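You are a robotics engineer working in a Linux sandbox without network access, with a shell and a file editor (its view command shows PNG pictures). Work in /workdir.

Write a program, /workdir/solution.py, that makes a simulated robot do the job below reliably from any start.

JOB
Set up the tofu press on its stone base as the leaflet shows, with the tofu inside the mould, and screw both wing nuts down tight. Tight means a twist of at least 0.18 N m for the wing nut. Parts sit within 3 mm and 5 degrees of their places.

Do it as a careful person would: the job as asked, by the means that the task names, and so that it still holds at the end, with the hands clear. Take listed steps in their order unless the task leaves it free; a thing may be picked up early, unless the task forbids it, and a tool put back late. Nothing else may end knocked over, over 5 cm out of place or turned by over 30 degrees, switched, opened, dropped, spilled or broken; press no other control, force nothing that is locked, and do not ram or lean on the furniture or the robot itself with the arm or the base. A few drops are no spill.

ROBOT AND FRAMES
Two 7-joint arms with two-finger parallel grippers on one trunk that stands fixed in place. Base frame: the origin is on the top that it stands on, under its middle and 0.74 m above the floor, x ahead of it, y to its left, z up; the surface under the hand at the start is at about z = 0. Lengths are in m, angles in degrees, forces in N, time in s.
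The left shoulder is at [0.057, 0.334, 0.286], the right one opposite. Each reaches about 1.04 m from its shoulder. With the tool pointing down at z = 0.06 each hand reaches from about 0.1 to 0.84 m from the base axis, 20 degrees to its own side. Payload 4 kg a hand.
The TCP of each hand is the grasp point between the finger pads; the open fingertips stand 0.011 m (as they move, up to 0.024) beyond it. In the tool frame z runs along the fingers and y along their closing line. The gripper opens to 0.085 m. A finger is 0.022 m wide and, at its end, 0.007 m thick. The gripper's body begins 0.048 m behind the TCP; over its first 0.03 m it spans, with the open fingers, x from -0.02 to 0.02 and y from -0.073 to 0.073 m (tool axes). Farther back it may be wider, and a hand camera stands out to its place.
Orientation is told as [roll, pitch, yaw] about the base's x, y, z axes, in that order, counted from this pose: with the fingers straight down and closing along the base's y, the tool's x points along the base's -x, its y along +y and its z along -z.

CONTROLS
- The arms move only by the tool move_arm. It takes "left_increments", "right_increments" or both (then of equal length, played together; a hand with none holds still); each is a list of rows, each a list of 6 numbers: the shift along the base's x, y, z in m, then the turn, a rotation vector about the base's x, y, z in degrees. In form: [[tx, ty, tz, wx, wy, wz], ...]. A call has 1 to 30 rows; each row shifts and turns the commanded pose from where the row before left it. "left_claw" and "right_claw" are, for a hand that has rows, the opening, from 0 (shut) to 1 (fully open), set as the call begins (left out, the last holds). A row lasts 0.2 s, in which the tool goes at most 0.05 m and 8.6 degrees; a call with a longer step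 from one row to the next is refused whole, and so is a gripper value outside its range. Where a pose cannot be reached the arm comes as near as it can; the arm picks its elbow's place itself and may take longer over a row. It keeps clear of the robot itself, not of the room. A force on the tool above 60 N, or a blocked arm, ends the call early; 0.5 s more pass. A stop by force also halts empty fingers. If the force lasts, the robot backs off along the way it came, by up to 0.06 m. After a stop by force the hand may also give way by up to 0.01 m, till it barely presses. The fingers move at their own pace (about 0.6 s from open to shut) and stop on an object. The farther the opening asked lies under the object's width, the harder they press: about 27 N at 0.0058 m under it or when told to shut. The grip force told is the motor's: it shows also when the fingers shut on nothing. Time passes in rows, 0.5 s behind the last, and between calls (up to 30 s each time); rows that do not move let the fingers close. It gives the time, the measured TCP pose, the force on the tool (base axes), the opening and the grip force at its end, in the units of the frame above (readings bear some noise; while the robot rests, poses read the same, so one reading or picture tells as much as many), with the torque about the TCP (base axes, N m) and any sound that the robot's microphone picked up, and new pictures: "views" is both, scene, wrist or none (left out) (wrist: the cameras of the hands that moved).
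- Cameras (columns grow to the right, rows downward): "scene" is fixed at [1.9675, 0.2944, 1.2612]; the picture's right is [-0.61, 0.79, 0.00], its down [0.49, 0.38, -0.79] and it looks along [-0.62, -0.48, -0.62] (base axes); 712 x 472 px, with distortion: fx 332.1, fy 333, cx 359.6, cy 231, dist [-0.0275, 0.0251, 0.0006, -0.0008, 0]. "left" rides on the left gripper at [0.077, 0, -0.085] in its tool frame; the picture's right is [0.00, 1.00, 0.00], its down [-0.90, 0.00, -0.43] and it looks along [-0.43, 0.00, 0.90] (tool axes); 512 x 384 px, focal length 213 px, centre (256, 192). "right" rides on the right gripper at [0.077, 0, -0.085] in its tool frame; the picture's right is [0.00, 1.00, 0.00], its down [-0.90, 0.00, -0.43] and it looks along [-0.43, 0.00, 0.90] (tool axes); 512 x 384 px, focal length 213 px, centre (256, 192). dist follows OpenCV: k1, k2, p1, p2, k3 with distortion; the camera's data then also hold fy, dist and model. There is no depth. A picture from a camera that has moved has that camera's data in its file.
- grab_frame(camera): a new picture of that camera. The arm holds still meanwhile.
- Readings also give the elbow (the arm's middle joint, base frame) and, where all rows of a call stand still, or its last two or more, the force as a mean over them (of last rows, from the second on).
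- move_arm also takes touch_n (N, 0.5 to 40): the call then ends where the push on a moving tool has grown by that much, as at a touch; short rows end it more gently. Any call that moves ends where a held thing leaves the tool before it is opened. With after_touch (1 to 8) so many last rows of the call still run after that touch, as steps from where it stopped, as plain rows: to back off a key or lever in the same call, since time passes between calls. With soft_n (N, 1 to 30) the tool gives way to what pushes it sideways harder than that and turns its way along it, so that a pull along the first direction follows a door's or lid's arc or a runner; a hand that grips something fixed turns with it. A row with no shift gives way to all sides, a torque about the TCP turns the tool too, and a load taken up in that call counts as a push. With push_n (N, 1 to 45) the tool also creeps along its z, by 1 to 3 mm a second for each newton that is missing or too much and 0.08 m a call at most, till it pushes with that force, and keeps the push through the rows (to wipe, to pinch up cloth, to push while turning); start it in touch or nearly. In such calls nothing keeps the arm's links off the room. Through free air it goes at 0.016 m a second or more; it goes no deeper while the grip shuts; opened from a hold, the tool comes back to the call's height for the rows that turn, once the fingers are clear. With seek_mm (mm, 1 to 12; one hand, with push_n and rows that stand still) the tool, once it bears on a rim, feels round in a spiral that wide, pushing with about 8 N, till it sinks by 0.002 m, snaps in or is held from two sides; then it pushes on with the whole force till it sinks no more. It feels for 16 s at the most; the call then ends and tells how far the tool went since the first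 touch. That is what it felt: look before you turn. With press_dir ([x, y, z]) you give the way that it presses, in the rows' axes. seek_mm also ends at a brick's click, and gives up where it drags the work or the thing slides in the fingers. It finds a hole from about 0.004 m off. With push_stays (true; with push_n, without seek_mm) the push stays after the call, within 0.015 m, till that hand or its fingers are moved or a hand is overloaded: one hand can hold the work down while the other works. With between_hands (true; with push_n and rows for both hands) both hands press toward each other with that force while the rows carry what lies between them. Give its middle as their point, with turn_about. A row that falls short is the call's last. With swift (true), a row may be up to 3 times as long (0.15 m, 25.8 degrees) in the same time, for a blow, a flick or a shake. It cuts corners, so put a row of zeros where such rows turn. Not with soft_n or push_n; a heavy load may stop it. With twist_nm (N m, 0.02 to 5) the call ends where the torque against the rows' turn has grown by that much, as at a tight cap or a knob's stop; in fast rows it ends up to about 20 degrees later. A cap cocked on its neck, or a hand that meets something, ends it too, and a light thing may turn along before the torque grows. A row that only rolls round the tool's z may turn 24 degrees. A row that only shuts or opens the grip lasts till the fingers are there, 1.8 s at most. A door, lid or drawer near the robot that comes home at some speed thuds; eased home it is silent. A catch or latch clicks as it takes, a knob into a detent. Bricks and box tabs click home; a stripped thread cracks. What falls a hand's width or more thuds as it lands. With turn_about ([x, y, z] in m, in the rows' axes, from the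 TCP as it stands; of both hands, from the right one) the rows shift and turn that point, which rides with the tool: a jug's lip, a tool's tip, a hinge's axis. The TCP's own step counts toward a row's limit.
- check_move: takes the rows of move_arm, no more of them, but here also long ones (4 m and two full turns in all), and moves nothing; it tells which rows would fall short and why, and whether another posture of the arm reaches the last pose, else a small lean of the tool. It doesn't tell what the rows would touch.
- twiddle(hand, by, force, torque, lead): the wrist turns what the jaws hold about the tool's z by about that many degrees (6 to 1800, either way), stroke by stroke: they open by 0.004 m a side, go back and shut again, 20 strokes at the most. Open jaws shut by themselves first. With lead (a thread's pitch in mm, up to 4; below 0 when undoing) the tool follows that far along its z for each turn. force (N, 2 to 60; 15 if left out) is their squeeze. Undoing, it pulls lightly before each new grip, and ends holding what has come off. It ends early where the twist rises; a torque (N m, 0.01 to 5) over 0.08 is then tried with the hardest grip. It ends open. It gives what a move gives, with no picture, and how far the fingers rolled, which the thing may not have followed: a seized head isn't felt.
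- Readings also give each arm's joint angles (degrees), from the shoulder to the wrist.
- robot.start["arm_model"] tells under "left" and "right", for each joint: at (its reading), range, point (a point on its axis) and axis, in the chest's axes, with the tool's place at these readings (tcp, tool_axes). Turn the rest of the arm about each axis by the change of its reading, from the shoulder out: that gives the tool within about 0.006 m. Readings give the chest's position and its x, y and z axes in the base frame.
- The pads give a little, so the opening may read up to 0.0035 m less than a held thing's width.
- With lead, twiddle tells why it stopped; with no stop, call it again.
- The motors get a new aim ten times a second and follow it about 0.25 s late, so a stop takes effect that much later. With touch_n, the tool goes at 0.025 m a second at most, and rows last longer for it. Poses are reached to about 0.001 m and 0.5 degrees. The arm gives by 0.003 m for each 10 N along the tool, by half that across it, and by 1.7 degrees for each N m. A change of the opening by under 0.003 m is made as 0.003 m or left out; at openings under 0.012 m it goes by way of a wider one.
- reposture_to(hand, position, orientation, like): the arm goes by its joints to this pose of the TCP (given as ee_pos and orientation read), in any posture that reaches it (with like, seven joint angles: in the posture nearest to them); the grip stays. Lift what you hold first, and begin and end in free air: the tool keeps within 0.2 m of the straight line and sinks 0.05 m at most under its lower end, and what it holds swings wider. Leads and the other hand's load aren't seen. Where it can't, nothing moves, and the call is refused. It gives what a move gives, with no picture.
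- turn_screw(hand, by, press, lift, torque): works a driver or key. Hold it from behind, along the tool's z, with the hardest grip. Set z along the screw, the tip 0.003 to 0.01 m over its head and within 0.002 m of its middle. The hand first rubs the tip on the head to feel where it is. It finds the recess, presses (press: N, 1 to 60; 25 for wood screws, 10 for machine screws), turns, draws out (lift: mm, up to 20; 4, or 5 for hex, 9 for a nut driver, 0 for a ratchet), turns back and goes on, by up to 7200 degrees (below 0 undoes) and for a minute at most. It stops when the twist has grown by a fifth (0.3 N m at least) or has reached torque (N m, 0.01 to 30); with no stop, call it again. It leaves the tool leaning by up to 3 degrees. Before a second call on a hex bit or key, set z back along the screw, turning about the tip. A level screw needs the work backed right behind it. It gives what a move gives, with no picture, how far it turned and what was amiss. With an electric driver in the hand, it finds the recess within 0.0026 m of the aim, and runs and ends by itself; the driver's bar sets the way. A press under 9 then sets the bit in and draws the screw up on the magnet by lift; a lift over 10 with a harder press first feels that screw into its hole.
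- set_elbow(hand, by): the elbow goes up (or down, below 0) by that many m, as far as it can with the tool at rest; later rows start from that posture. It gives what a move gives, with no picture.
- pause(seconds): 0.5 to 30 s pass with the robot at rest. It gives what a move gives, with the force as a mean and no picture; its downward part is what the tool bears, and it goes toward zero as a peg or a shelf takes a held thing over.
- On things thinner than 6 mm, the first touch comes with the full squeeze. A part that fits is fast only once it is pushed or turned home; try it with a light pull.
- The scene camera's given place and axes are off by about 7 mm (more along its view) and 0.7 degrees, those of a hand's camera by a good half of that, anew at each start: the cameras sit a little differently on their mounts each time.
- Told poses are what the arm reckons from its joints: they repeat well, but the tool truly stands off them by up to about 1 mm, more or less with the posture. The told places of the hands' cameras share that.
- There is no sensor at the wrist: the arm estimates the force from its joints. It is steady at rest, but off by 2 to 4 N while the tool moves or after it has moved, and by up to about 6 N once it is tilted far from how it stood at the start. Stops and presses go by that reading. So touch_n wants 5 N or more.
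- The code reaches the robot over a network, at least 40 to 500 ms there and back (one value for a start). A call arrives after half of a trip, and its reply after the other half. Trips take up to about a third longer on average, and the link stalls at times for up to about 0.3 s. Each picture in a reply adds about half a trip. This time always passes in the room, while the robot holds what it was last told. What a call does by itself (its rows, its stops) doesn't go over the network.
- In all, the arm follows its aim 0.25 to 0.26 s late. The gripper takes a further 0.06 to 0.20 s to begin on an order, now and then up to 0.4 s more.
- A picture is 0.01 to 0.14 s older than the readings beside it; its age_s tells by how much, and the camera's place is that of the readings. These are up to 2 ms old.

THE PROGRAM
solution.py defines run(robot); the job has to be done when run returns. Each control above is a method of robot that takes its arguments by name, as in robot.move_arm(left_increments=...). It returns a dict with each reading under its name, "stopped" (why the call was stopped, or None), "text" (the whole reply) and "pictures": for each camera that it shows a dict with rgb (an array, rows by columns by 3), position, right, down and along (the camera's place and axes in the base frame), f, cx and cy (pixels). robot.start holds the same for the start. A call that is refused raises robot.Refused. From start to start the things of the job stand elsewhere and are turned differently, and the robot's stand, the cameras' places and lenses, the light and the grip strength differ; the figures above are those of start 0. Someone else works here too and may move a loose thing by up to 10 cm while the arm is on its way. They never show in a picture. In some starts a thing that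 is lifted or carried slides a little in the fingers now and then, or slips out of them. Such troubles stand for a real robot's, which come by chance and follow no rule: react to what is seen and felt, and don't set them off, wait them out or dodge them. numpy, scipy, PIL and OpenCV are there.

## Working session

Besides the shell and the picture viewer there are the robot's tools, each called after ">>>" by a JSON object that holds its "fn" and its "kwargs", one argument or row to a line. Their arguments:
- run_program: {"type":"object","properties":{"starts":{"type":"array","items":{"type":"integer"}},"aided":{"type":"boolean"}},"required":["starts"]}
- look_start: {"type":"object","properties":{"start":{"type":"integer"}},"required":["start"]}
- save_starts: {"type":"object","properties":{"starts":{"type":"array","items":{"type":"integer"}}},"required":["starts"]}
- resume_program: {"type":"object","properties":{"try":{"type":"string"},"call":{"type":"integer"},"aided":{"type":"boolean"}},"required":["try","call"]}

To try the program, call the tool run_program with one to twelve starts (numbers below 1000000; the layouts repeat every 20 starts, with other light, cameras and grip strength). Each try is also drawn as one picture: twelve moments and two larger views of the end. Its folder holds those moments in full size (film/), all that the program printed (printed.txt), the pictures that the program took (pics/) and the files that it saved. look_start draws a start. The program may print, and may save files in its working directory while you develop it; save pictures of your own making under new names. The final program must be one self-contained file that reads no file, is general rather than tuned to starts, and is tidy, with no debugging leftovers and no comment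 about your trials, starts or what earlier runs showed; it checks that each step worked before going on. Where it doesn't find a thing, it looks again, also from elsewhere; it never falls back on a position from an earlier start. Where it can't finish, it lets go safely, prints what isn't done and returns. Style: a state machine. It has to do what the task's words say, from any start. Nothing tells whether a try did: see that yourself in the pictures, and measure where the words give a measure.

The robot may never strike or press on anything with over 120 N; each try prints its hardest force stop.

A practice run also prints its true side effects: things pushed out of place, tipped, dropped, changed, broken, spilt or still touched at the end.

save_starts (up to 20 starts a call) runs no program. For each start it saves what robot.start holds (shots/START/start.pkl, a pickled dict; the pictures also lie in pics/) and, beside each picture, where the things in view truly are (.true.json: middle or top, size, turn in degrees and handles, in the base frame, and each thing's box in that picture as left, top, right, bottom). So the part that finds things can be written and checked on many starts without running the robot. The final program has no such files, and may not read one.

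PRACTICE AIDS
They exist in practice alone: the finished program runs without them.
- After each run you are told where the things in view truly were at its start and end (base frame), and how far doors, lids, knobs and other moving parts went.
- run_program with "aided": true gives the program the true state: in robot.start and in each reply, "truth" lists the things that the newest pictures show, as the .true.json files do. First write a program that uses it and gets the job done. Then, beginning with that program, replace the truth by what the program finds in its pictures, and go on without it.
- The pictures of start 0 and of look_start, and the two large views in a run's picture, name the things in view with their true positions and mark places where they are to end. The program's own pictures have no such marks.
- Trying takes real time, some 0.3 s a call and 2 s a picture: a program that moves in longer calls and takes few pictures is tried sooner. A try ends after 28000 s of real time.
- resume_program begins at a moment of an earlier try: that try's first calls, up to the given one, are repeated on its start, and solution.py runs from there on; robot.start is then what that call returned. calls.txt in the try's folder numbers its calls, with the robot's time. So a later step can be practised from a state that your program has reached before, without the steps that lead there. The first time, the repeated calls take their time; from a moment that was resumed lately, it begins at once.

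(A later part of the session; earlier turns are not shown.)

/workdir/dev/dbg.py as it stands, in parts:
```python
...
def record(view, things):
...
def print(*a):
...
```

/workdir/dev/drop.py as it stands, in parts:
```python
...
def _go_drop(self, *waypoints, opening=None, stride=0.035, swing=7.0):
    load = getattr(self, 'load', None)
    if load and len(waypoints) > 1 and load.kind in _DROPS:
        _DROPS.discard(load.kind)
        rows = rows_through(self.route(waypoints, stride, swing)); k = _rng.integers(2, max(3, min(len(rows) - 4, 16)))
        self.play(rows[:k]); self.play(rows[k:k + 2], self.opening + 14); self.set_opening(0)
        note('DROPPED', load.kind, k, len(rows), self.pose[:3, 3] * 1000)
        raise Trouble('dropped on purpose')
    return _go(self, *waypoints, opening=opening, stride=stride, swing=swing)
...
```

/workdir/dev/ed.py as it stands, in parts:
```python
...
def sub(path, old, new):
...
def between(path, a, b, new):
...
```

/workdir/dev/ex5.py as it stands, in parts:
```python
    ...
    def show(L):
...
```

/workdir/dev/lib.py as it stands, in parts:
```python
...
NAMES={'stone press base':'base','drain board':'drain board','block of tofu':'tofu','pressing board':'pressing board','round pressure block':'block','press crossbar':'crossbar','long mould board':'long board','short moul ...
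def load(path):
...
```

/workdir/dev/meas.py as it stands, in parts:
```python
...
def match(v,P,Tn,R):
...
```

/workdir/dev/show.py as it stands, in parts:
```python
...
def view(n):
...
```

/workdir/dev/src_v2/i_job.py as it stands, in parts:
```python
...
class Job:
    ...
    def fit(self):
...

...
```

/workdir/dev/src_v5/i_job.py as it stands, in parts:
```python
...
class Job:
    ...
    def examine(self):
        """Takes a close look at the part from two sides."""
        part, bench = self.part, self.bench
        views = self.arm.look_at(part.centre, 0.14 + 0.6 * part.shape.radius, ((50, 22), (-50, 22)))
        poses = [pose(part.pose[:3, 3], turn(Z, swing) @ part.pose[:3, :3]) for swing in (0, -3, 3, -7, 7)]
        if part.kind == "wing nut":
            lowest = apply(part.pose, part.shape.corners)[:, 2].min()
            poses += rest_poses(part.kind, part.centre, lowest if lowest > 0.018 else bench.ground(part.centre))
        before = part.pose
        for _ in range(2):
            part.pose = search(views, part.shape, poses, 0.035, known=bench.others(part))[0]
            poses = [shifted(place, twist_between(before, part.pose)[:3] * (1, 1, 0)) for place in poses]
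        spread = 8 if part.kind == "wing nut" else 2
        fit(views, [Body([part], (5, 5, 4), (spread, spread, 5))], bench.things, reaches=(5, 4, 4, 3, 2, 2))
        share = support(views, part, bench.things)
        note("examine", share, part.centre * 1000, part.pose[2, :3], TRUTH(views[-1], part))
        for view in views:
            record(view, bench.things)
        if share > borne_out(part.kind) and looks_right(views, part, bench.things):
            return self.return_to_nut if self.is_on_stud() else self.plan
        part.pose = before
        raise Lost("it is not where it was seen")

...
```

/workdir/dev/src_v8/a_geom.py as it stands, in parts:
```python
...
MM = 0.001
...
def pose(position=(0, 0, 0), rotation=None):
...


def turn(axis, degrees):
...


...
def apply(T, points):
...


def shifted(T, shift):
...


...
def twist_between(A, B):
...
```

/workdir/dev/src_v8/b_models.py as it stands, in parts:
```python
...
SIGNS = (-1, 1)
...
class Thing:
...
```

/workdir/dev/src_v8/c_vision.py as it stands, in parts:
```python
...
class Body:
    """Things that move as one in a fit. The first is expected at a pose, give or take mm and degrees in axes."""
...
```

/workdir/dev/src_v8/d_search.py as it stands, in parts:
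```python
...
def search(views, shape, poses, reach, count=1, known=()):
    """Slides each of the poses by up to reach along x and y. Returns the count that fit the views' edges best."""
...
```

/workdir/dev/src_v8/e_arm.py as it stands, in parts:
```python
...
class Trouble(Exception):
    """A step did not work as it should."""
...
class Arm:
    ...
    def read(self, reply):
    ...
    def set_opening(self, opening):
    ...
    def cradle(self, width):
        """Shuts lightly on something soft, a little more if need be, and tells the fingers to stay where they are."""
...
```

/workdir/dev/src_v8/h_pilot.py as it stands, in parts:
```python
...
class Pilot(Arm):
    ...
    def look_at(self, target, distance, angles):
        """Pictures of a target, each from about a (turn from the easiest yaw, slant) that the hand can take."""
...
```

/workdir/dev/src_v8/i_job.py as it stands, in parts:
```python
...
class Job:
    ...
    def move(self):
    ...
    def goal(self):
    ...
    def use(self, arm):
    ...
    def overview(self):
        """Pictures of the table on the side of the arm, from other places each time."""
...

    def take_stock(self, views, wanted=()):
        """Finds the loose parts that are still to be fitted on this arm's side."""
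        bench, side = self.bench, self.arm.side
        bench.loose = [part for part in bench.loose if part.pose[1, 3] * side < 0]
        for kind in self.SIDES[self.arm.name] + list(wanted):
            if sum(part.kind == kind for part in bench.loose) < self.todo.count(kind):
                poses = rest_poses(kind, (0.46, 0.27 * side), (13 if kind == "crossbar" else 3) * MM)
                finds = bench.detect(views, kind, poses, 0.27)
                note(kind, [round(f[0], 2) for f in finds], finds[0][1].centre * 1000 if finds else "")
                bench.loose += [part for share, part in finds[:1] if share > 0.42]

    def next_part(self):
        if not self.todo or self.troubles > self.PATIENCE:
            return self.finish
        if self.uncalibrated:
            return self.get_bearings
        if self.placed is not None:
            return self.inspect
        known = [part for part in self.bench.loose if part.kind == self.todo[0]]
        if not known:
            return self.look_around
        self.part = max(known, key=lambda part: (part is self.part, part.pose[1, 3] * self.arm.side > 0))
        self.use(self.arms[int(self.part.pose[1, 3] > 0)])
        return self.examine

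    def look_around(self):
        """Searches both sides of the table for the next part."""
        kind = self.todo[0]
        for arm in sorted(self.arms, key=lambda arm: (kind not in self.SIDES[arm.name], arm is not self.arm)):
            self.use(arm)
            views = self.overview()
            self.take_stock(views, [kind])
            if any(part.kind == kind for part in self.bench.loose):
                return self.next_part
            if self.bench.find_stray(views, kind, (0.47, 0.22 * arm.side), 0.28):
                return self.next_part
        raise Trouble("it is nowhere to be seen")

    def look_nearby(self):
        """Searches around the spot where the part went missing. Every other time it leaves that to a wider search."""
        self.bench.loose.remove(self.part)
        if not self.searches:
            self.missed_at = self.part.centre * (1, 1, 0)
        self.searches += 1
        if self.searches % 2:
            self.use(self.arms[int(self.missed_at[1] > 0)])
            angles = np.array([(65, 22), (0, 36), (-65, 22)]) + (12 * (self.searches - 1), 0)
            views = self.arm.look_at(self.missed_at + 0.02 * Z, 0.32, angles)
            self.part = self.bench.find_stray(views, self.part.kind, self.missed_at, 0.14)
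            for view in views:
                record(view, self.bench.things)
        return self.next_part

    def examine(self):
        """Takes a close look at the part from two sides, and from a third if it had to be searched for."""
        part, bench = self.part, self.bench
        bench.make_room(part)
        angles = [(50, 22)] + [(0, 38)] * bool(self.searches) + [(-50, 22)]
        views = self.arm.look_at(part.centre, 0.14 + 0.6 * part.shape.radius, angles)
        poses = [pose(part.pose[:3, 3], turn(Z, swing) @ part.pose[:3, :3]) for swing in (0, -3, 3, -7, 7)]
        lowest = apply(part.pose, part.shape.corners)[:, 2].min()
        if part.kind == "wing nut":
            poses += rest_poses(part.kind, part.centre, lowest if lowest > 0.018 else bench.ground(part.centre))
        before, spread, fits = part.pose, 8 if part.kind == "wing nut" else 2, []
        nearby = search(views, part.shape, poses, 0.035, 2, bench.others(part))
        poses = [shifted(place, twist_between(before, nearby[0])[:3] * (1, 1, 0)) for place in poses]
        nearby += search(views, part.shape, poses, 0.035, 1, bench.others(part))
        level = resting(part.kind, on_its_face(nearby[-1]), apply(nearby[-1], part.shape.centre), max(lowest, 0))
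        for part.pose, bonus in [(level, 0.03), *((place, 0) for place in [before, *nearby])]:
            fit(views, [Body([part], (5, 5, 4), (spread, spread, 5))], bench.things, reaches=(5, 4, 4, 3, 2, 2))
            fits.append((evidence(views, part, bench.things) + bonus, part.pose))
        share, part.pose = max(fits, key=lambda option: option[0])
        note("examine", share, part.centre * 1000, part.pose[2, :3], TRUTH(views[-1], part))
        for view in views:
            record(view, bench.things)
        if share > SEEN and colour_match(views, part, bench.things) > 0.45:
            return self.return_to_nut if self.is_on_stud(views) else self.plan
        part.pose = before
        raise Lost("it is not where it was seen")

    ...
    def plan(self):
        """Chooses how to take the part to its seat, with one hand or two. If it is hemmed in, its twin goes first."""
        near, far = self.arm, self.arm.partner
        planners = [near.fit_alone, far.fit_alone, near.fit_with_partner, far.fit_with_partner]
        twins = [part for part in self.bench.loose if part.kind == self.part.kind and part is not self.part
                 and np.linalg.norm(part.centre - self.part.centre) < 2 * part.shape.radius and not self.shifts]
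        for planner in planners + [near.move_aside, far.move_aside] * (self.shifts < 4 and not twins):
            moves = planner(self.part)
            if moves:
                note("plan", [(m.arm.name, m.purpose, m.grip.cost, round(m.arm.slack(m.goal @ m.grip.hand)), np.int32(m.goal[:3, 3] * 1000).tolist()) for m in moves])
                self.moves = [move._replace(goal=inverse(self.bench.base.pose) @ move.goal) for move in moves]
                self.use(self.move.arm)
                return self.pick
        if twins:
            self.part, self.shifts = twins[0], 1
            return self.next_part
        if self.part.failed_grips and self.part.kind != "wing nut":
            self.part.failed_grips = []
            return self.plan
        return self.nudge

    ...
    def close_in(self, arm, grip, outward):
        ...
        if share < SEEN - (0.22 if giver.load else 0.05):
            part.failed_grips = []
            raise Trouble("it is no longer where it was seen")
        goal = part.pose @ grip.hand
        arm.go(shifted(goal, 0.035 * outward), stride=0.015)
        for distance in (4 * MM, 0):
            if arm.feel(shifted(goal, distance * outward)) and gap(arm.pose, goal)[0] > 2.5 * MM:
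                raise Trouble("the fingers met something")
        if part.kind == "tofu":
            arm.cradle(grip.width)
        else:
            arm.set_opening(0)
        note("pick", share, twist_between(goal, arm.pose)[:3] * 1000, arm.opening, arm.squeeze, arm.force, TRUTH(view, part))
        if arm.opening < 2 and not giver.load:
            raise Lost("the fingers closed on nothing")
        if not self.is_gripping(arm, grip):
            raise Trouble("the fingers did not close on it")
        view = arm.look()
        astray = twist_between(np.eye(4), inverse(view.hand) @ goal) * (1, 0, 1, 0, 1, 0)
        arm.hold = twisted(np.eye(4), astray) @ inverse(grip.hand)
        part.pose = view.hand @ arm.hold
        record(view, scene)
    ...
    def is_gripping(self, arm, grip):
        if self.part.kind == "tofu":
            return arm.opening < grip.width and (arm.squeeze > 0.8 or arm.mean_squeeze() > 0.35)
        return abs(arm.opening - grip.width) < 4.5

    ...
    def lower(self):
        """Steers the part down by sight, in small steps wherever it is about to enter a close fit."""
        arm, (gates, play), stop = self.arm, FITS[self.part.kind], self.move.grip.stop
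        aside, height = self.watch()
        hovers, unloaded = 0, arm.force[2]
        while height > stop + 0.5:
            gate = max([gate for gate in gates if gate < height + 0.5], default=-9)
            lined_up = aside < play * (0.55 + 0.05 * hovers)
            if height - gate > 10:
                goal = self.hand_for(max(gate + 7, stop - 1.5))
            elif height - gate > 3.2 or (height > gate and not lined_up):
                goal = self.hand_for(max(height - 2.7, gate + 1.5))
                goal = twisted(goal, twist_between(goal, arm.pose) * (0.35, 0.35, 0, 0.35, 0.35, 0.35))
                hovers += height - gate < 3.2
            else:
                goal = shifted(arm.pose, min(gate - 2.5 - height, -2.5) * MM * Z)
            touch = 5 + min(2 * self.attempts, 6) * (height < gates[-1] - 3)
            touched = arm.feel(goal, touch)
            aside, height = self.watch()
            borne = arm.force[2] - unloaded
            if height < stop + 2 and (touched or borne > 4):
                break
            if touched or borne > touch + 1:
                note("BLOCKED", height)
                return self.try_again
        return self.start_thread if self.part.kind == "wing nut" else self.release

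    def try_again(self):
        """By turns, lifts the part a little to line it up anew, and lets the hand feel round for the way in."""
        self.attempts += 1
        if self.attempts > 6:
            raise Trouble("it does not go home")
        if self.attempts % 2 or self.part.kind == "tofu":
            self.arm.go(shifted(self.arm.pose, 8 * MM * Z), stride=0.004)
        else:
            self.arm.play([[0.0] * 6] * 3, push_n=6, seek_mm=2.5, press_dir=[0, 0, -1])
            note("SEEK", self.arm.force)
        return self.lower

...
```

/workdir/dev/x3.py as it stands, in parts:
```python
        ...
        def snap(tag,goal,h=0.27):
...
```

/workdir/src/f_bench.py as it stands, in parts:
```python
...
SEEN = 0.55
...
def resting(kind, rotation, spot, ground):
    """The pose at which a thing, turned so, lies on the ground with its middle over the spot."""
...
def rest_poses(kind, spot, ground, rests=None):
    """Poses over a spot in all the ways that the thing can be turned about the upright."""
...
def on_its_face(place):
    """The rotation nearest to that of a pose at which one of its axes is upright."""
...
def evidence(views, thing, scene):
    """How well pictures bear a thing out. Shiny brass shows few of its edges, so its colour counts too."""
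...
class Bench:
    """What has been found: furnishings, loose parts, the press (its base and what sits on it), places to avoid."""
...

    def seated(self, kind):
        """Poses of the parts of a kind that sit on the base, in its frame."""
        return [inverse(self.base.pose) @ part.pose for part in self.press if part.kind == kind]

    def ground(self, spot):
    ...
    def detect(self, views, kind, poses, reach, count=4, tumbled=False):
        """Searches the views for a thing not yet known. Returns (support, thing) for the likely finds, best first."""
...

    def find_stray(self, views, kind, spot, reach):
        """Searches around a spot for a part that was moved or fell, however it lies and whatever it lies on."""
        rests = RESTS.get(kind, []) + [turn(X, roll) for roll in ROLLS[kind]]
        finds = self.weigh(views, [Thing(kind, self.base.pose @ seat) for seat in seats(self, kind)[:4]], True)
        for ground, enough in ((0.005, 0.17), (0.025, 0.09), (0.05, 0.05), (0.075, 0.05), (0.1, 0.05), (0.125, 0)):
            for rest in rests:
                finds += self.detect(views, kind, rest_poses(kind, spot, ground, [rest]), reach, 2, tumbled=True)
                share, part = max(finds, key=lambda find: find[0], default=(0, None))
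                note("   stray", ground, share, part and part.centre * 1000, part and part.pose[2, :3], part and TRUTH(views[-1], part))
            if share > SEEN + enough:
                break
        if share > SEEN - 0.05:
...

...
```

View /workdir/v/s.png

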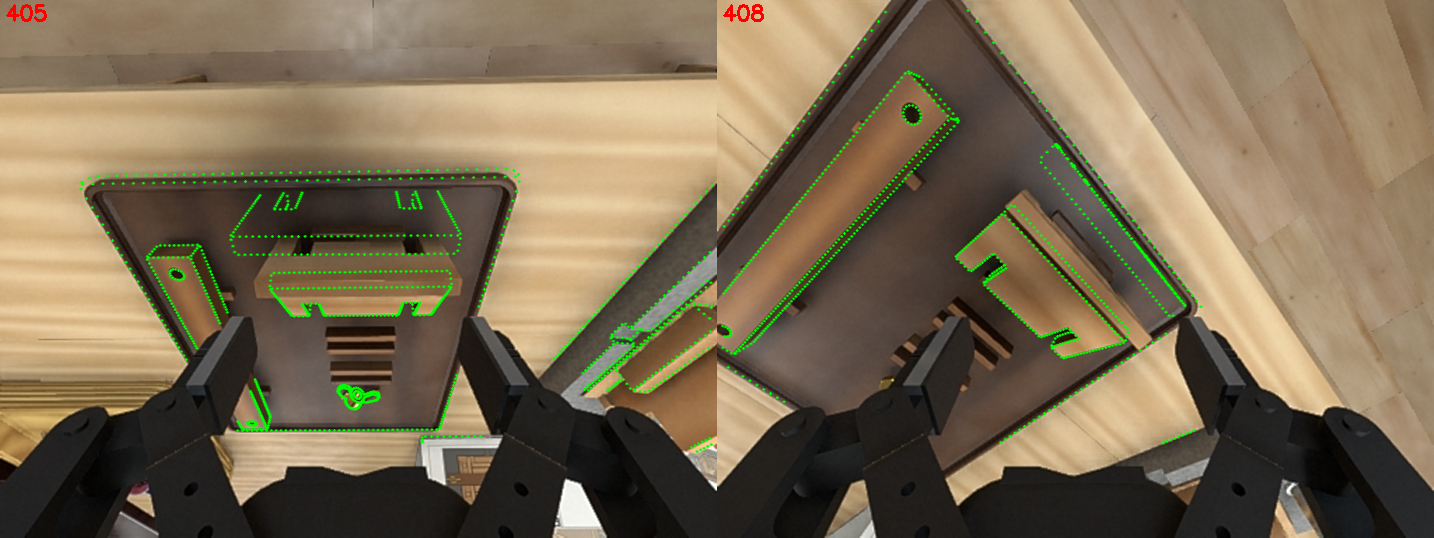

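```bash
cd /workdir; cat > dev/t13.py <<'E'
import sys,glob,pickle,numpy as np
np.set_printoptions(precision=1,suppress=True,linewidth=200)
P,R=pickle.load(open(sorted(glob.glob(f'/workdir/runs/{sys.argv[1]}'))[-1]+'/log.pkl','rb')); prev={}
for n in sorted(P):
    for name in ('stone press base','drain board','block of tofu','pressing board','round pressure block','press crossbar'):
        for t in P[n][2] or []:
            if t['name']==name and abs(t['centre'][1]-prev.get('stone press base',[0,0])[1])<0.01+(name[0]=='s') and prev.get(name)!=t['centre'] and t['centre'][2]<{'s':1,'d':.04,'b':.06,'p':.1 if 'board' in name else .13,'r':.11}[name[0]]:
                prev[name]=t['centre']; print(n,name,t['centre'],t['yaw'],t['tilt'])
E
python dev/t13.py 054_start84; ./n 054_start84 660 900 "$(cat X)|stray|stroke|slides|twists|check" | cut -c1-150 | grep -av "pick\|plan\|spot"
```

```text
5 stone press base [0.513, -0.023, 0.076] 168.0 0
99 drain board [0.513, -0.023, 0.039] 168.0 0
102 drain board [0.513, -0.023, 0.036] 168.0 0
218 block of tofu [0.513, -0.023, 0.058] 168.0 1
219 block of tofu [0.513, -0.024, 0.058] 168.0 1
221 block of tofu [0.513, -0.023, 0.056] 168.0 0
382 drain board [0.513, -0.024, 0.036] 168.0 0
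502 block of tofu [0.513, -0.024, 0.056] 168.0 0
613 drain board [0.514, -0.024, 0.036] 168.0 0
613 block of tofu [0.514, -0.024, 0.056] 168.0 0
685 pressing board [0.515, -0.024, 0.092] 168.0 0
694 pressing board [0.515, -0.024, 0.093] 168.0 0
733 pressing board [0.515, -0.024, 0.092] 168.0 0
733 round pressure block [0.515, -0.024, 0.102] 86.0 0
736 block of tofu [0.514, -0.024, 0.054] 168.0 0
736 pressing board [0.515, -0.025, 0.089] 168.0 0
736 round pressure block [0.515, -0.025, 0.099] 86.0 0
737 round pressure block [0.515, -0.025, 0.098] 86.0 0
745 block of tofu [0.514, -0.024, 0.056] 168.0 0
745 pressing board [0.515, -0.025, 0.093] 168.0 0
745 round pressure block [0.515, -0.024, 0.102] 86.0 0
873 pressing board [0.516, -0.026, 0.092] 168.0 0
873 round pressure block [0.517, -0.025, 0.101] 85.0 0
882 pressing board [0.516, -0.026, 0.093] 168.0 0
882 round pressure block [0.517, -0.025, 0.102] 85.0 0
882 press crossbar [0.514, -0.023, 0.128] 168.0 0
968 press crossbar [0.514, -0.024, 0.128] 168.0 0
1086 pressing board [0.517, -0.026, 0.093] 168.0 0
1254 press crossbar [0.514, -0.024, 0.127] 168.0 0
 668 watch [0.76 0.67 0.7 0.64] chg [-0.2 0. 0.1 0.1 0.1 0.4] err [-0.3 1.1 39.9 -0. 0.1 0.1] F -4 T[1 0 2]/0
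 671 watch [0.78 0.72 0.67 0.63] chg [-0.2 0.1 0.5 0. -0.1 -0.2] err [-0.1 0.1 22.7 -0.1 -0. 0.3] F -4 T[1 0 1]/0
 674 watch [0.75 0.78 0.62 0.62] chg [0.1 -0. -0.3 0.4 -0. 0.2] err [0.8 0.2 19.9 -0. -0.1 -0.2] F -5 T[1 1 1]/0
 677 watch [0.8 0.65 0.67 0.63] chg [-0.1 0.1 0.4 -0.3 -0.1 -0.1] err [-0.1 -0.8 17.6 0.1 -0.1 -0.1] F -4 T[1 0 2]/0
 680 watch [0.74 0.75 0.69 0.63] chg [-0.1 0. 0.4 0.2 0.1 -0.1] err [0.2 0.3 17.5 -0. -0. -0.] F -4 T[0 0 2]/0
 683 watch [0.79 0.79 0.63 0.64] chg [-0.1 -0. 0.2 0.2 -0. -0.1] err [0. 0. 13.5 -0.1 -0.1 -0.] F -4 T[1 1 1]/0
 686 watch [0.9 0.45 0.53 0.68] chg [0.3 -0.1 -0.8 1. -0.3 -0.1] err [-0.4 -0.2 -0.4 -0.7 -0.3 0.1] F -2 T[0 1 1]/0
 697 INSPECT pressing board 0.86 [-0.55 -0.22 -0.35] [0.57 -0.49 -0.09] T[0 1 2]/0
 703 examine 0.94 [452.63 -252.95 23.18] [-0. -0. 1.] T[0 1 0]/0
 719 watch [0.89 0.6 0.66 0.71] chg [0.2 0.2 0.3 -0.1 -0.3 0.2] err [-0.3 -0. 51. 0.3 -0.3 -0.2] F 0 T[1 1 0]/0
 722 watch [0.9 0.63 0.59 0.7] chg [0.4 0.1 -0.1 -0.1 -0. 0.2] err [-0.3 -0.2 34. -0. -0.1 -0.3] F -1 T[0 1 0]/0
 725 watch [0.91 0.63 0.65 0.71] chg [0.2 0. -0.1 0. 0. 0.2] err [-0.2 -0.7 30.9 -0.1 -0.2 0.1] F -1 T[0 0 0]/1
 728 watch [0.91 0.53 0.68 0.71] chg [-0.1 0. 0.1 -0.1 -0.1 0.2] err [-0.2 0.4 29.3 0.2 0.4 -0.] F -2 T[0 0 0]/0
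 731 watch [0.91 0.53 0.67 0.71] chg [0.1 -0. -0.2 0.1 0. 0.3] err [-0.3 0.2 24. 0.1 0.3 -0.2] F -2 T[0 0 0]/0
 734 watch [0.91 0.73 0.61 0.71] chg [-0.5 -0.1 0.2 0.1 -0.5 0.2] err [0. -0.1 1. 0.2 -0.4 -0.3] F 2 T[0 1 0]/0
 737 watch [0.75 0.4 0.55 0.71] chg [-0.8 0.1 0.5 -0. -0.6 0.1] err [0.1 0.8 -2.6 0.4 -0.7 -0.4] F 1 T[0 0 1]/0
 748 INSPECT block 0.84 [0.11 0.19 0.93] [0.14 0.35 -0.03] T[0 1 0]/0
 756 examine 0.93 [475.67 348.9 18.43] [0. 0. 1.] T[-1 1 2]/0
 772 watch [0.59 0.92 0.46 0.73] chg [0.1 0.1 -0.1 0.1 0. 0.1] err [0.8 -1. 55.9 -0. 0.4 -0.7] F 1 T[-1 2 1]/1
 775 watch [0.68 0.83 0.43 0.76] chg [-0.2 0.1 -0.3 0.3 0.1 0.2] err [0.2 0.1 38.9 0. -0.2 0.2] F 1 T[-1 1 1]/0
 778 watch [0.71 0.84 0.43 0.77] chg [-0.4 0. -0.1 0. 0.1 0.1] err [0.3 0.1 36.8 0. -0.2 0.2] F 2 T[-1 1 1]/0
 781 watch [0.76 0.86 0.41 0.75] chg [-0.1 0. -0. -0. 0.1 0.] err [0.2 0.9 34.4 -0.3 0. -0.2] F 2 T[-1 2 1]/0
 784 watch [0.72 0.88 0.41 0.76] chg [0. 0. -0. 0. 0. 0.] err [-0.1 -0.2 33.1 -0.3 0. -0.2] F 1 T[0 2 1]/0
 787 watch [0.74 0.85 0.41 0.76] chg [0. -0. 0. 0. -0. 0.] err [-0.1 -0.1 34.1 0.2 -0.2 -0.2] F 1 T[-1 1 1]/1
 790 watch [0.75 0.87 0.42 0.76] chg [0.1 0. -0.2 -0. 0. 0.] err [0. 0.4 33.4 -0.1 0. 0.1] F 2 T[0 1 1]/0
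 793 watch [0.74 0.88 0.42 0.76] chg [-0.1 -0. 0.1 0. 0. 0.] err [-0. 0.2 33.4 -0.1 0. 0.2] F 2 T[0 1 1]/0
 796 watch [0.75 0.89 0.42 0.76] chg [-0.1 -0. 0. 0. -0. 0.] err [-0. 0.2 33.4 -0.1 0. 0.1] F 2 T[0 1 1]/0
 799 watch [0.71 0.88 0.42 0.75] chg [0. 0. 0.2 0. 0. 0.] err [-0.3 -0.6 33.2 -0.1 0. 0.2] F 2 T[-1 1 1]/0
 802 watch [0.7 0.87 0.42 0.77] chg [-0. 0. 0.1 0. -0. -0.] err [0.2 -0.7 34.1 -0.1 -0. -0.4] F 1 T[0 1 1]/0
 805 watch [0.75 0.89 0.42 0.76] chg [0. -0. -0.1 -0. -0. -0.] err [0.7 0.3 33.7 -0.1 -0. -0.3] F 1 T[-1 1 1]/0
 808 watch [0.74 0.89 0.42 0.76] chg [-0.1 0. -0.1 -0.1 -0. -0.] err [-0.5 0.2 32.9 0.4 -0.2 0.2] F -1 T[-1 1 1]/1
 811 watch [0.67 0.88 0.4 0.76] chg [0.2 -0. 0.1 0.1 0. 0.] err [0.4 -0.2 34. -0.1 -0. 0.1] F 0 T[-1 2 1]/0
 814 watch [0.76 0.87 0.42 0.75] chg [-0.2 0. 0.1 -0.2 -0. -0.1] err [0.4 -0.1 29. 0. -0. 0.2] F 3 T[0 2 1]/0
 817 watch [0.8 0.81 0.41 0.7] chg [-0.2 -0. -0. 0.2 0.1 0.] err [0.2 0. 14.9 -0.1 0. 0.1] F 2 T[0 1 1]/0
 820 watch [0.85 0.81 0.43 0.71] chg [0.1 -0. 0.1 0.2 0. 0.] err [-0.2 0. 12.1 -0.1 0.3 -0.2] F 1 T[-1 1 1]/0
 823 watch [0.82 0.82 0.42 0.71] chg [0.2 0. -0.1 -0. -0. -0.] err [-0.2 0.1 10.1 -0.1 0.3 -0.2] F 0 T[-1 1 1]/0
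 826 watch [0.81 0.81 0.42 0.72] chg [0.1 -0. -0.1 0.1 -0.3 0.] err [-0.3 0.2 7.7 -0.1 0.1 -0.2] F 2 T[-1 1 1]/0
 826 BLOCKED 7.95
 829 watch [0.77 0.81 0.43 0.72] chg [-0. 0. 0. -0.1 -0.1 0.] err [-0.3 0.2 15.6 -0.1 0.1 -0.2] F 0 T[-1 1 1]/0
 832 watch [0.82 0.81 0.42 0.69] chg [-0. -0. -0.2 0. -0.1 -0.] err [-0.1 0. 13.6 -0.1 -0. -0.2] F 0 T[0 1 0]/0
 835 watch [0.87 0.8 0.43 0.71] chg [-0.3 -0. 0.1 -0. -0. -0.] err [-0.1 -0. 10.3 -0.1 -0. 0.3] F 2 T[-1 1 1]/0
 838 watch [0.86 0.79 0.43 0.7] chg [-0.1 -0. 0.2 0.1 -0. -0.] err [-0. 0. 10.4 -0.1 -0. 0.3] F 2 T[-1 1 1]/0
 841 watch [0.85 0.83 0.43 0.71] chg [0.1 -0. -0. 0.1 0. 0.] err [0.1 -0.2 8.8 0.3 -0.2 -0.2] F 1 T[0 2 1]/1
 844 watch [0.84 0.82 0.42 0.71] chg [-0. 0. -0.1 -0. 0. 0.] err [-0.2 -0.1 9.8 -0.2 0. -0.3] F 0 T[-1 1 1]/0
 847 watch [0.86 0.81 0.43 0.72] chg [-0. -0. 0. -0. -0. -0.] err [-0.1 -0.1 9.4 -0.2 -0. 0.3] F 1 T[-1 1 2]/0
 850 watch [0.85 0.82 0.43 0.73] chg [0.2 0. -0.1 0.1 0. 0.] err [0. -0.2 9.3 0.3 -0.2 -0.3] F 2 T[0 2 1]/1
 853 watch [0.85 0.82 0.43 0.71] chg [-0.2 0. 0.2 -0.1 -0.1 -0.] err [-0.3 -0.1 10.2 -0.1 -0. 0.3] F 0 T[-1 1 1]/0
 856 watch [0.88 0.8 0.42 0.71] chg [-0. 0. -0.1 -0. 0. 0.] err [0.9 -0.6 8.8 -0.1 -0. 0.2] F 1 T[-1 1 1]/0
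 859 watch [0.85 0.79 0.43 0.72] chg [0.1 0. -0.1 0. 0. 0.] err [-0.1 -0.1 9.7 0. 0.4 -0.2] F 0 T[-1 2 1]/1
 862 watch [0.8 0.83 0.44 0.73] chg [-0.1 -0. 0.2 0. 0. -0.] err [0. 0.4 9.6 0.3 -0.2 -0.2] F 1 T[-1 1 0]/1
 865 watch [0.81 0.82 0.41 0.72] chg [0. 0. -0.1 -0. -0. 0.] err [0.1 0.4 9.3 -0.2 -0. -0.2] F 0 T[0 2 1]/0
 868 watch [0.84 0.8 0.4 0.71] chg [-0.1 -0. -0.1 -0. 0. -0.] err [0.1 -0. 9.6 -0.1 -0. 0.2] F 2 T[0 1 1]/0
 871 watch [0.88 0.81 0.42 0.7] chg [0. -0. 0.1 -0. -0. -0.] err [0. -0. 7.3 -0.2 -0.2 0.3] F 2 T[-1 1 1]/0
 871 BLOCKED 7.79
 872 stop: stopped in row 3 (left hand): it sank and bears again, or is held from two sides; the commanded pose is now the measured one
 872 SEEK [-1. 1.2 4.8]
 874 watch [0.81 0.57 0.42 0.67] chg [-0.1 -0.1 -0.6 0.4 -1.7 0.2] err [0.5 -0.2 3.6 -0. -0.5 -0.3] F 5 T[0 2 1]/1
 885 INSPECT crossbar 0.85 [0.28 0.23 -0.51] [0.39 0.19 -0.37] T[0 2 2]/0
 891 examine 0.80 [339.83 158.67 12.71] [-0.32 0.95 -0.02] T[-1 1 1]/90
 891 nudge wing nut
```

```bash
cd /workdir; for d in runs/04[589]_* runs/05[34]_*; do awk '/^ *[0-9]+ lower/{k=$3$4} /BLOCKED/{gsub(/[^a-z]/,"",k); printf "B-%s:%d\n",substr(k,1,5),$3} /SEEK/{printf "S-%s\n",substr(k,1,5)}' $d/notes.txt; done | sort | uniq -c | tr '\n' ';'; ls -d runs/04[589]_* runs/05[34]_* | wc -l; ./n 054_start84 485 660 "$(cat X)|stray|stroke|slides|twists|check" | grep -a -B1 -A1 BLOCKED | cut -c1-150
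```

```text
      1 B-cross:34;      1 B-cross:46;      3 B-cross:7;      1 B-longb:31;      2 B-short:27;      1 B-short:28;      1 B-short:5;      1 B-short:72;      1 B-tofu:24;      1 B-tofu:26;      1 B-tofu:30;      2 B-wingn:10;      5 B-wingn:11;      3 B-wingn:12;      1 B-wingn:13;      2 B-wingn:2;      1 B-wingn:8;      3 B-wingn:9;      1 S-cross;      1 S-short;      6 S-wingn;38
 503 watch [0.96 0.83 0.74 0.76] chg [0.2 -0.1 -0.1 0.1 0.2 0.] err [-0.5 0.4 27.4 -0.4 0.3 0.2] F 1 T[0 2 1]/0
 503 BLOCKED 27.77
 506 watch [0.97 0.8 0.76 0.75] chg [-0.1 0. 0.1 -0. -0. -0.] err [-0.7 0.2 36.1 -0.3 0.4 0.2] F 0 T[0 2 1]/1
--
 604 watch [0.94 0.87 0.59 0.62] chg [0.1 0.2 -0. -0.2 0.1 -0.1] err [-0. -0. 27.5 -0.1 0.5 -0.2] F 1 T[1 2 1]/1
 604 BLOCKED 27.65
 607 watch [0.97 0.83 0.64 0.61] chg [-0.2 0.2 0.1 -0.2 -0.1 -0.] err [0.1 -0. 36.2 -0.2 0.4 -0.2] F 1 T[1 2 0]/1
--
 631 watch [0.98 0.85 0.57 0.56] chg [0.1 0. -0.1 -0. 0.1 0.] err [0.2 0.6 28. -0.1 -0.1 0.1] F 2 T[0 1 0]/0
 631 BLOCKED 28.05
 632 stop: stopped in row 3 (left hand): it sank and bears again, or is held from two sides; the commanded pose is now the measured one
```

```bash
cd /workdir; python - <<'E'
exec(open('/workdir/dev/ed.py').read())
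between('src/i_job.py','''        poses = [pose(part.pose[:3, 3], turn(Z, swing) @ part.pose[:3, :3]) for swing in (0, -3, 3, -7, 7)]''','''        note("examine"''','''        before = part.pose
        share = bench.locate(views, part)
''')
sub('src/f_bench.py','''    def find_stray(''','''    def locate(self, views, part):
        """Fits a part to close views, though it may have been shifted or tipped a little. Returns the evidence."""
        before, others, fits = part.pose, self.others(part), []
        poses = [pose(before[:3, 3], turn(Z, swing) @ before[:3, :3]) for swing in (0, -3, 3, -7, 7)]
        lowest, spread = apply(before, part.shape.corners)[:, 2].min(), 8 if part.kind == "wing nut" else 2
        if part.kind == "wing nut":
            poses += rest_poses(part.kind, part.centre, lowest if lowest > 0.018 else self.ground(part.centre))
        nearby = search(views, part.shape, poses, 0.035, 2, others)
        poses = [shifted(place, twist_between(before, nearby[0])[:3] * (1, 1, 0)) for place in poses]
        nearby += search(views, part.shape, poses, 0.035, 1, others)
        level = resting(part.kind, on_its_face(nearby[-1]), apply(nearby[-1], part.shape.centre), max(lowest, 0))
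        tipped = [before @ pose(rotation=turn(X, roll)) for roll in (-13, -7, 7, 13)]
        for places, bonus in (([level], 0.03), ([before, *nearby], 0), (tipped, -0.04)):
            for part.pose in places:
                fit(views, [Body([part], (5, 5, 4), (spread, spread, 5))], self.things, reaches=(5, 4, 4, 3, 2, 2))
                fits.append((evidence(views, part, self.things) + bonus, part.pose))
        note("   fits", np.array([share for share, _ in fits]))
        share, part.pose = max(fits, key=lambda option: option[0])
        return share

    def find_stray(''')
E
cat > dev/t14.py <<'E'
# t14.py RUN : replays locate on every recorded examine; prints the fits
import sys; args=sys.argv[1:]; sys.argv=['x',args[0]]; __name__='x'
exec(open('/workdir/dev/show.py').read())
S=pickle.load(open(run+'/snap.pkl','rb'))
def note(*a): print(*a,end=' ')
calls=[int(k) for k in args[2:]]; s=S[max(k for k in S if k<=int(args[1]))]; kind=s['todo'][0]
V=[view(k)[0] for k in calls]
for v in V: v.arm.grey=s['arms'][int(v.arm.name=='left')][1]
b=Bench()
for k,L in s['bench'].items(): setattr(b,k,[Thing(*t) for t in L])
T=[t for v in V for t in v.truth or [] if NAMES.get(t['name'])==kind]
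for part in [t for t in b.loose if t.kind==kind]:
    p0=part.pose; c=part.centre; sh=b.locate(V,part); t=min(T,key=lambda t:np.linalg.norm(t['centre']-part.centre))
    print(c*1000,sh,part.centre*1000,part.pose[2,:3],(t['centre']-part.centre)*1000,t['tilt']); part.pose=p0
E
python dev/t14.py 054_start82 399 402 405 408; python dev/t14.py 054_start82 501 503 506 509
```

```text
   fits [0.49 0.43 0.45 0.46 0.46 0.21 0.32 0.76 0.17] [590.16 330.31  33.92] 0.7597175651695218 [593.78 330.54  33.92] [-0.    0.16  0.99] [-0.78 -0.54  1.08] 9
   fits [0.47 0.88 0.89 0.3  0.89 0.47 0.85 0.84 0.58] [561.45 329.14  29.99] 0.8856230116075519 [561.45 329.15  29.71] [-0.    0.89  0.46] [-0.45 -0.15  1.29] 62
   fits [0.51 0.38 0.48 0.29 0.48 0.22 0.19 0.17 0.2 ] [642.85 335.2   34.46] 0.508477536455143 [639.72 335.42  35.88] [-0.    0.08  1.  ] [-4.72 -0.42  2.12] 13
```

```bash
cd /workdir; python - <<'E'
exec(open('/workdir/dev/ed.py').read())
between('src/f_bench.py','''        tipped = [before @''','''        note("   fits"''','''        tipped = [before @ pose(rotation=turn(X, roll * side)) for roll in (5, 10, 15) for side in SIGNS]
        for places, bonus in (([level], 0.03), ([before, *nearby], 0), (tipped, -0.04)):
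            for part.pose in places:
                fit(views, [Body([part], (5, 5, 4), (spread, spread, 5))], self.things, reaches=(5, 4, 4, 3, 2, 2))
                fits.append((evidence(views, part, self.things) + bonus, part.pose))
            share, part.pose = max(fits, key=lambda option: option[0])
            if len(fits) > 1 and share > SEEN + 0.15:
                break
''')
sub('src/f_bench.py','''        share, part.pose = max(fits, key=lambda option: option[0])
        return share
''','''        return share
''')
sub('src/i_job.py','''        if part.kind == "tofu":
            arm.cradle(grip.width)
        else:
            arm.set_opening(0)
''','''        shut = max(grip.width - 14, 0)
        if part.kind == "tofu":
            arm.cradle(grip.width)
        else:
            arm.set_opening(shut)
''')
sub('src/i_job.py','if arm.opening < 2 and not giver.load:','if arm.opening < shut + 2 and not giver.load:')
sub('src/i_job.py','return arm.opening < grip.width and (arm.squeeze','return 0 < grip.width - arm.opening < 20 and (arm.squeeze')
sub('src/i_job.py','''            gate = max([gate for gate in gates if gate < height + 0.5], default=-9)
''','''            gate = max([gate for gate in gates if gate < height + 0.5], default=-9)
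            if self.part.kind == "pressing board" and height < gates[0] - 2:
                self.aim_at_middle()
''')
sub('src/i_job.py','''    def try_again(self):''','''    def aim_at_middle(self):
        """Moves the goal to the middle of the base, so that the part draws a mould that sits off-centre along."""
        self.moves = [self.move._replace(goal=shifted(self.move.goal, self.move.goal[:3, 3] * (-1, -1, 0)))]

    def try_again(self):''')
E
sed -n '/def locate/,/def find_stray/p' src/f_bench.py; python dev/t14.py 054_start82 399 402 405 408
```

```text
    def locate(self, views, part):
        """Fits a part to close views, though it may have been shifted or tipped a little. Returns the evidence."""
        before, others, fits = part.pose, self.others(part), []
        poses = [pose(before[:3, 3], turn(Z, swing) @ before[:3, :3]) for swing in (0, -3, 3, -7, 7)]
        lowest, spread = apply(before, part.shape.corners)[:, 2].min(), 8 if part.kind == "wing nut" else 2
        if part.kind == "wing nut":
            poses += rest_poses(part.kind, part.centre, lowest if lowest > 0.018 else self.ground(part.centre))
        nearby = search(views, part.shape, poses, 0.035, 2, others)
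        poses = [shifted(place, twist_between(before, nearby[0])[:3] * (1, 1, 0)) for place in poses]
        nearby += search(views, part.shape, poses, 0.035, 1, others)
        level = resting(part.kind, on_its_face(nearby[-1]), apply(nearby[-1], part.shape.centre), max(lowest, 0))
        tipped = [before @ pose(rotation=turn(X, roll * side)) for roll in (5, 10, 15) for side in SIGNS]
        for places, bonus in (([level], 0.03), ([before, *nearby], 0), (tipped, -0.04)):
            for part.pose in places:
                fit(views, [Body([part], (5, 5, 4), (spread, spread, 5))], self.things, reaches=(5, 4, 4, 3, 2, 2))
                fits.append((evidence(views, part, self.things) + bonus, part.pose))
            share, part.pose = max(fits, key=lambda option: option[0])
            if len(fits) > 1 and share > SEEN + 0.15:
                break
        note("   fits", np.array([share for share, _ in fits]))
        return share

    def find_stray(self, views, kind, spot, reach):
   fits [0.49 0.43 0.45 0.46 0.46 0.32 0.52 0.25 0.76 0.21 0.21] [590.16 330.31  33.92] 0.7618430367400804 [593.77 330.52  33.93] [-0.    0.16  0.99] [-0.77 -0.52  1.07] 9
   fits [0.53 0.88 0.89 0.3  0.88] [561.45 329.14  29.99] 0.8856653141633827 [561.45 329.15  29.7 ] [-0.    0.89  0.46] [-0.45 -0.15  1.3 ] 62
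```

```bash
cd /workdir; python - <<'E'
import glob,re,collections,numpy as np
D=collections.defaultdict(list)
for d in glob.glob('runs/04[589]_*')+glob.glob('runs/05[34]_*'):
    for l in open(d+'/notes.txt',errors='ignore'):
        m=re.match(r' *(\d+) ([a-z ]+) \[\(([\d.]+)\)',l)
        if m and int(m[1])<66: D[m[2]].append(float(m[3]))
for k,v in D.items(): print(k,len(v),np.sort(v)[:6],np.median(v))
E
```

```text
cal 76 [0.66 0.67 0.68 0.68 0.7  0.7 ] 0.79
leaflet 38 [0.7  0.72 0.78 0.96 0.97 0.97] 1.0
tray 76 [0.74 0.74 0.78 0.79 0.8  0.8 ] 0.88
drain board 38 [0.68 0.68 0.68 0.68 0.71 0.72] 0.755
tofu 38 [0.72 0.75 0.79 0.81 0.81 0.82] 0.88
pressing board 38 [0.77 0.79 0.79 0.79 0.79 0.8 ] 0.83
block 38 [0.81 0.82 0.82 0.85 0.86 0.86] 0.9
wing nut 76 [0.42 0.44 0.47 0.53 0.54 0.59] 0.79
crossbar 38 [0.71 0.72 0.72 0.72 0.73 0.73] 0.83
long board 76 [0.58 0.58 0.58 0.58 0.59 0.59] 0.72
short board 76 [0.5  0.51 0.52 0.52 0.56 0.56] 0.71
```

```bash
cd /workdir; python - <<'E'
exec(open('/workdir/dev/ed.py').read())
between('src/i_job.py','''    def take_stock(''','''    def next_part(''','''    def take_stock(self, views):
        """Finds those of the parts laid out on this arm's side that are not known yet."""
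        for kind in self.SIDES[self.arm.name]:
            if len(self.bench.lying(kind)) < self.todo.count(kind):
                poses = rest_poses(kind, (0.46, 0.27 * self.arm.side), (13 if kind == "crossbar" else 3) * MM)
                finds = self.bench.detect(views, kind, poses, 0.27)
                note(kind, [round(f[0], 2) for f in finds], finds[0][1].centre * 1000 if finds else "")
                self.bench.loose += [part for share, part in finds[:1] if share > 0.42]

''')
sub('src/i_job.py','''        known = [part for part in self.bench.loose if part.kind == self.todo[0]]
''','''        known = self.bench.lying(self.todo[0])
''')
between('src/i_job.py','''    def look_around(''','''    def examine(''','''    def look_around(self):
        """Searches both sides of the table for a part of the kind that comes next."""
        bench, kind = self.bench, self.todo[0]
        known, last_side = len(bench.lying(kind)), self.arm
        for arm in sorted(self.arms, key=lambda arm: (kind not in self.SIDES[arm.name], arm is not last_side)):
            self.use(arm)
            views = self.overview()
            self.part = bench.find_stray(views, kind, (0.47, 0.22 * arm.side), 0.28)
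            if not self.part:
                self.take_stock(views)
            if len(bench.lying(kind)) > known:
                return self.next_part
        raise Trouble("it is nowhere to be seen")

    def look_nearby(self):
        """Searches around the spot where the part went missing. Every other time it leaves that to a wider search."""
        self.bench.loose.remove(self.part)
        if not self.searches:
            self.missed_at = self.part.centre * (1, 1, 0)
        self.searches += 1
        self.use(self.arms[int(self.missed_at[1] > 0)])
        if self.searches % 2 == 0:
            return self.look_around
        angles = np.array([(65, 22), (0, 36), (-65, 22)]) + (12 * (self.searches - 1), 0)
        views = self.arm.look_at(self.missed_at + 0.02 * Z, 0.32, angles)
        self.part = self.bench.find_stray(views, self.part.kind, self.missed_at, 0.14)
        for view in views:
            record(view, self.bench.things)
        return self.next_part if self.part else self.look_around

''')
sub('src/i_job.py','''        known, last_side = len(bench.lying(kind)), self.arm
        for arm in sorted(self.arms, key=lambda arm: (kind not in self.SIDES[arm.name], arm is not last_side)):''','''        known = len(bench.lying(kind))
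        for arm in sorted(self.arms, key=lambda arm: (kind not in self.SIDES[arm.name], arm is not self.arm)):''')
sub('src/i_job.py','''        twins = [part for part in self.bench.loose if part.kind == self.part.kind and part is not self.part
                 and np.linalg.norm(part.centre - self.part.centre) < 2 * part.shape.radius and not self.shifts]''','''        twins = [part for part in self.bench.lying(self.part.kind) if part is not self.part and not self.shifts
                 and np.linalg.norm(part.centre - self.part.centre) < 2 * part.shape.radius]''')
sub('src/f_bench.py','''    def seated(self, kind):''','''    def lying(self, kind):
        return [part for part in self.loose if part.kind == kind]

    def seated(self, kind):''')
E
./build.sh; ./d 12 "'long board','pressing board','crossbar'"; sed -i 's/self.set_opening(0)$/self.set_opening(max(self.opening - 28, 0) if load.kind != "tofu" else self.opening - 14)/' dev/drop.py; ./d 12 "'long board','pressing board','crossbar'"; tail -8 dev/drop.py
```

```text
unused local likely_slides score
unused local likely_slides score
    if load and len(waypoints) > 1 and load.kind in _DROPS:
        _DROPS.discard(load.kind)
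        rows = rows_through(self.route(waypoints, stride, swing)); k = _rng.integers(2, max(3, min(len(rows) - 4, 16)))
        self.play(rows[:k]); self.play(rows[k:k + 2], self.opening + 14); self.set_opening(max(self.opening - 28, 0) if load.kind != "tofu" else self.opening - 14)
        note('DROPPED', load.kind, k, len(rows), self.pose[:3, 3] * 1000)
        raise Trouble('dropped on purpose')
    return _go(self, *waypoints, opening=opening, stride=stride, swing=swing)
Arm.go = _go_drop
```

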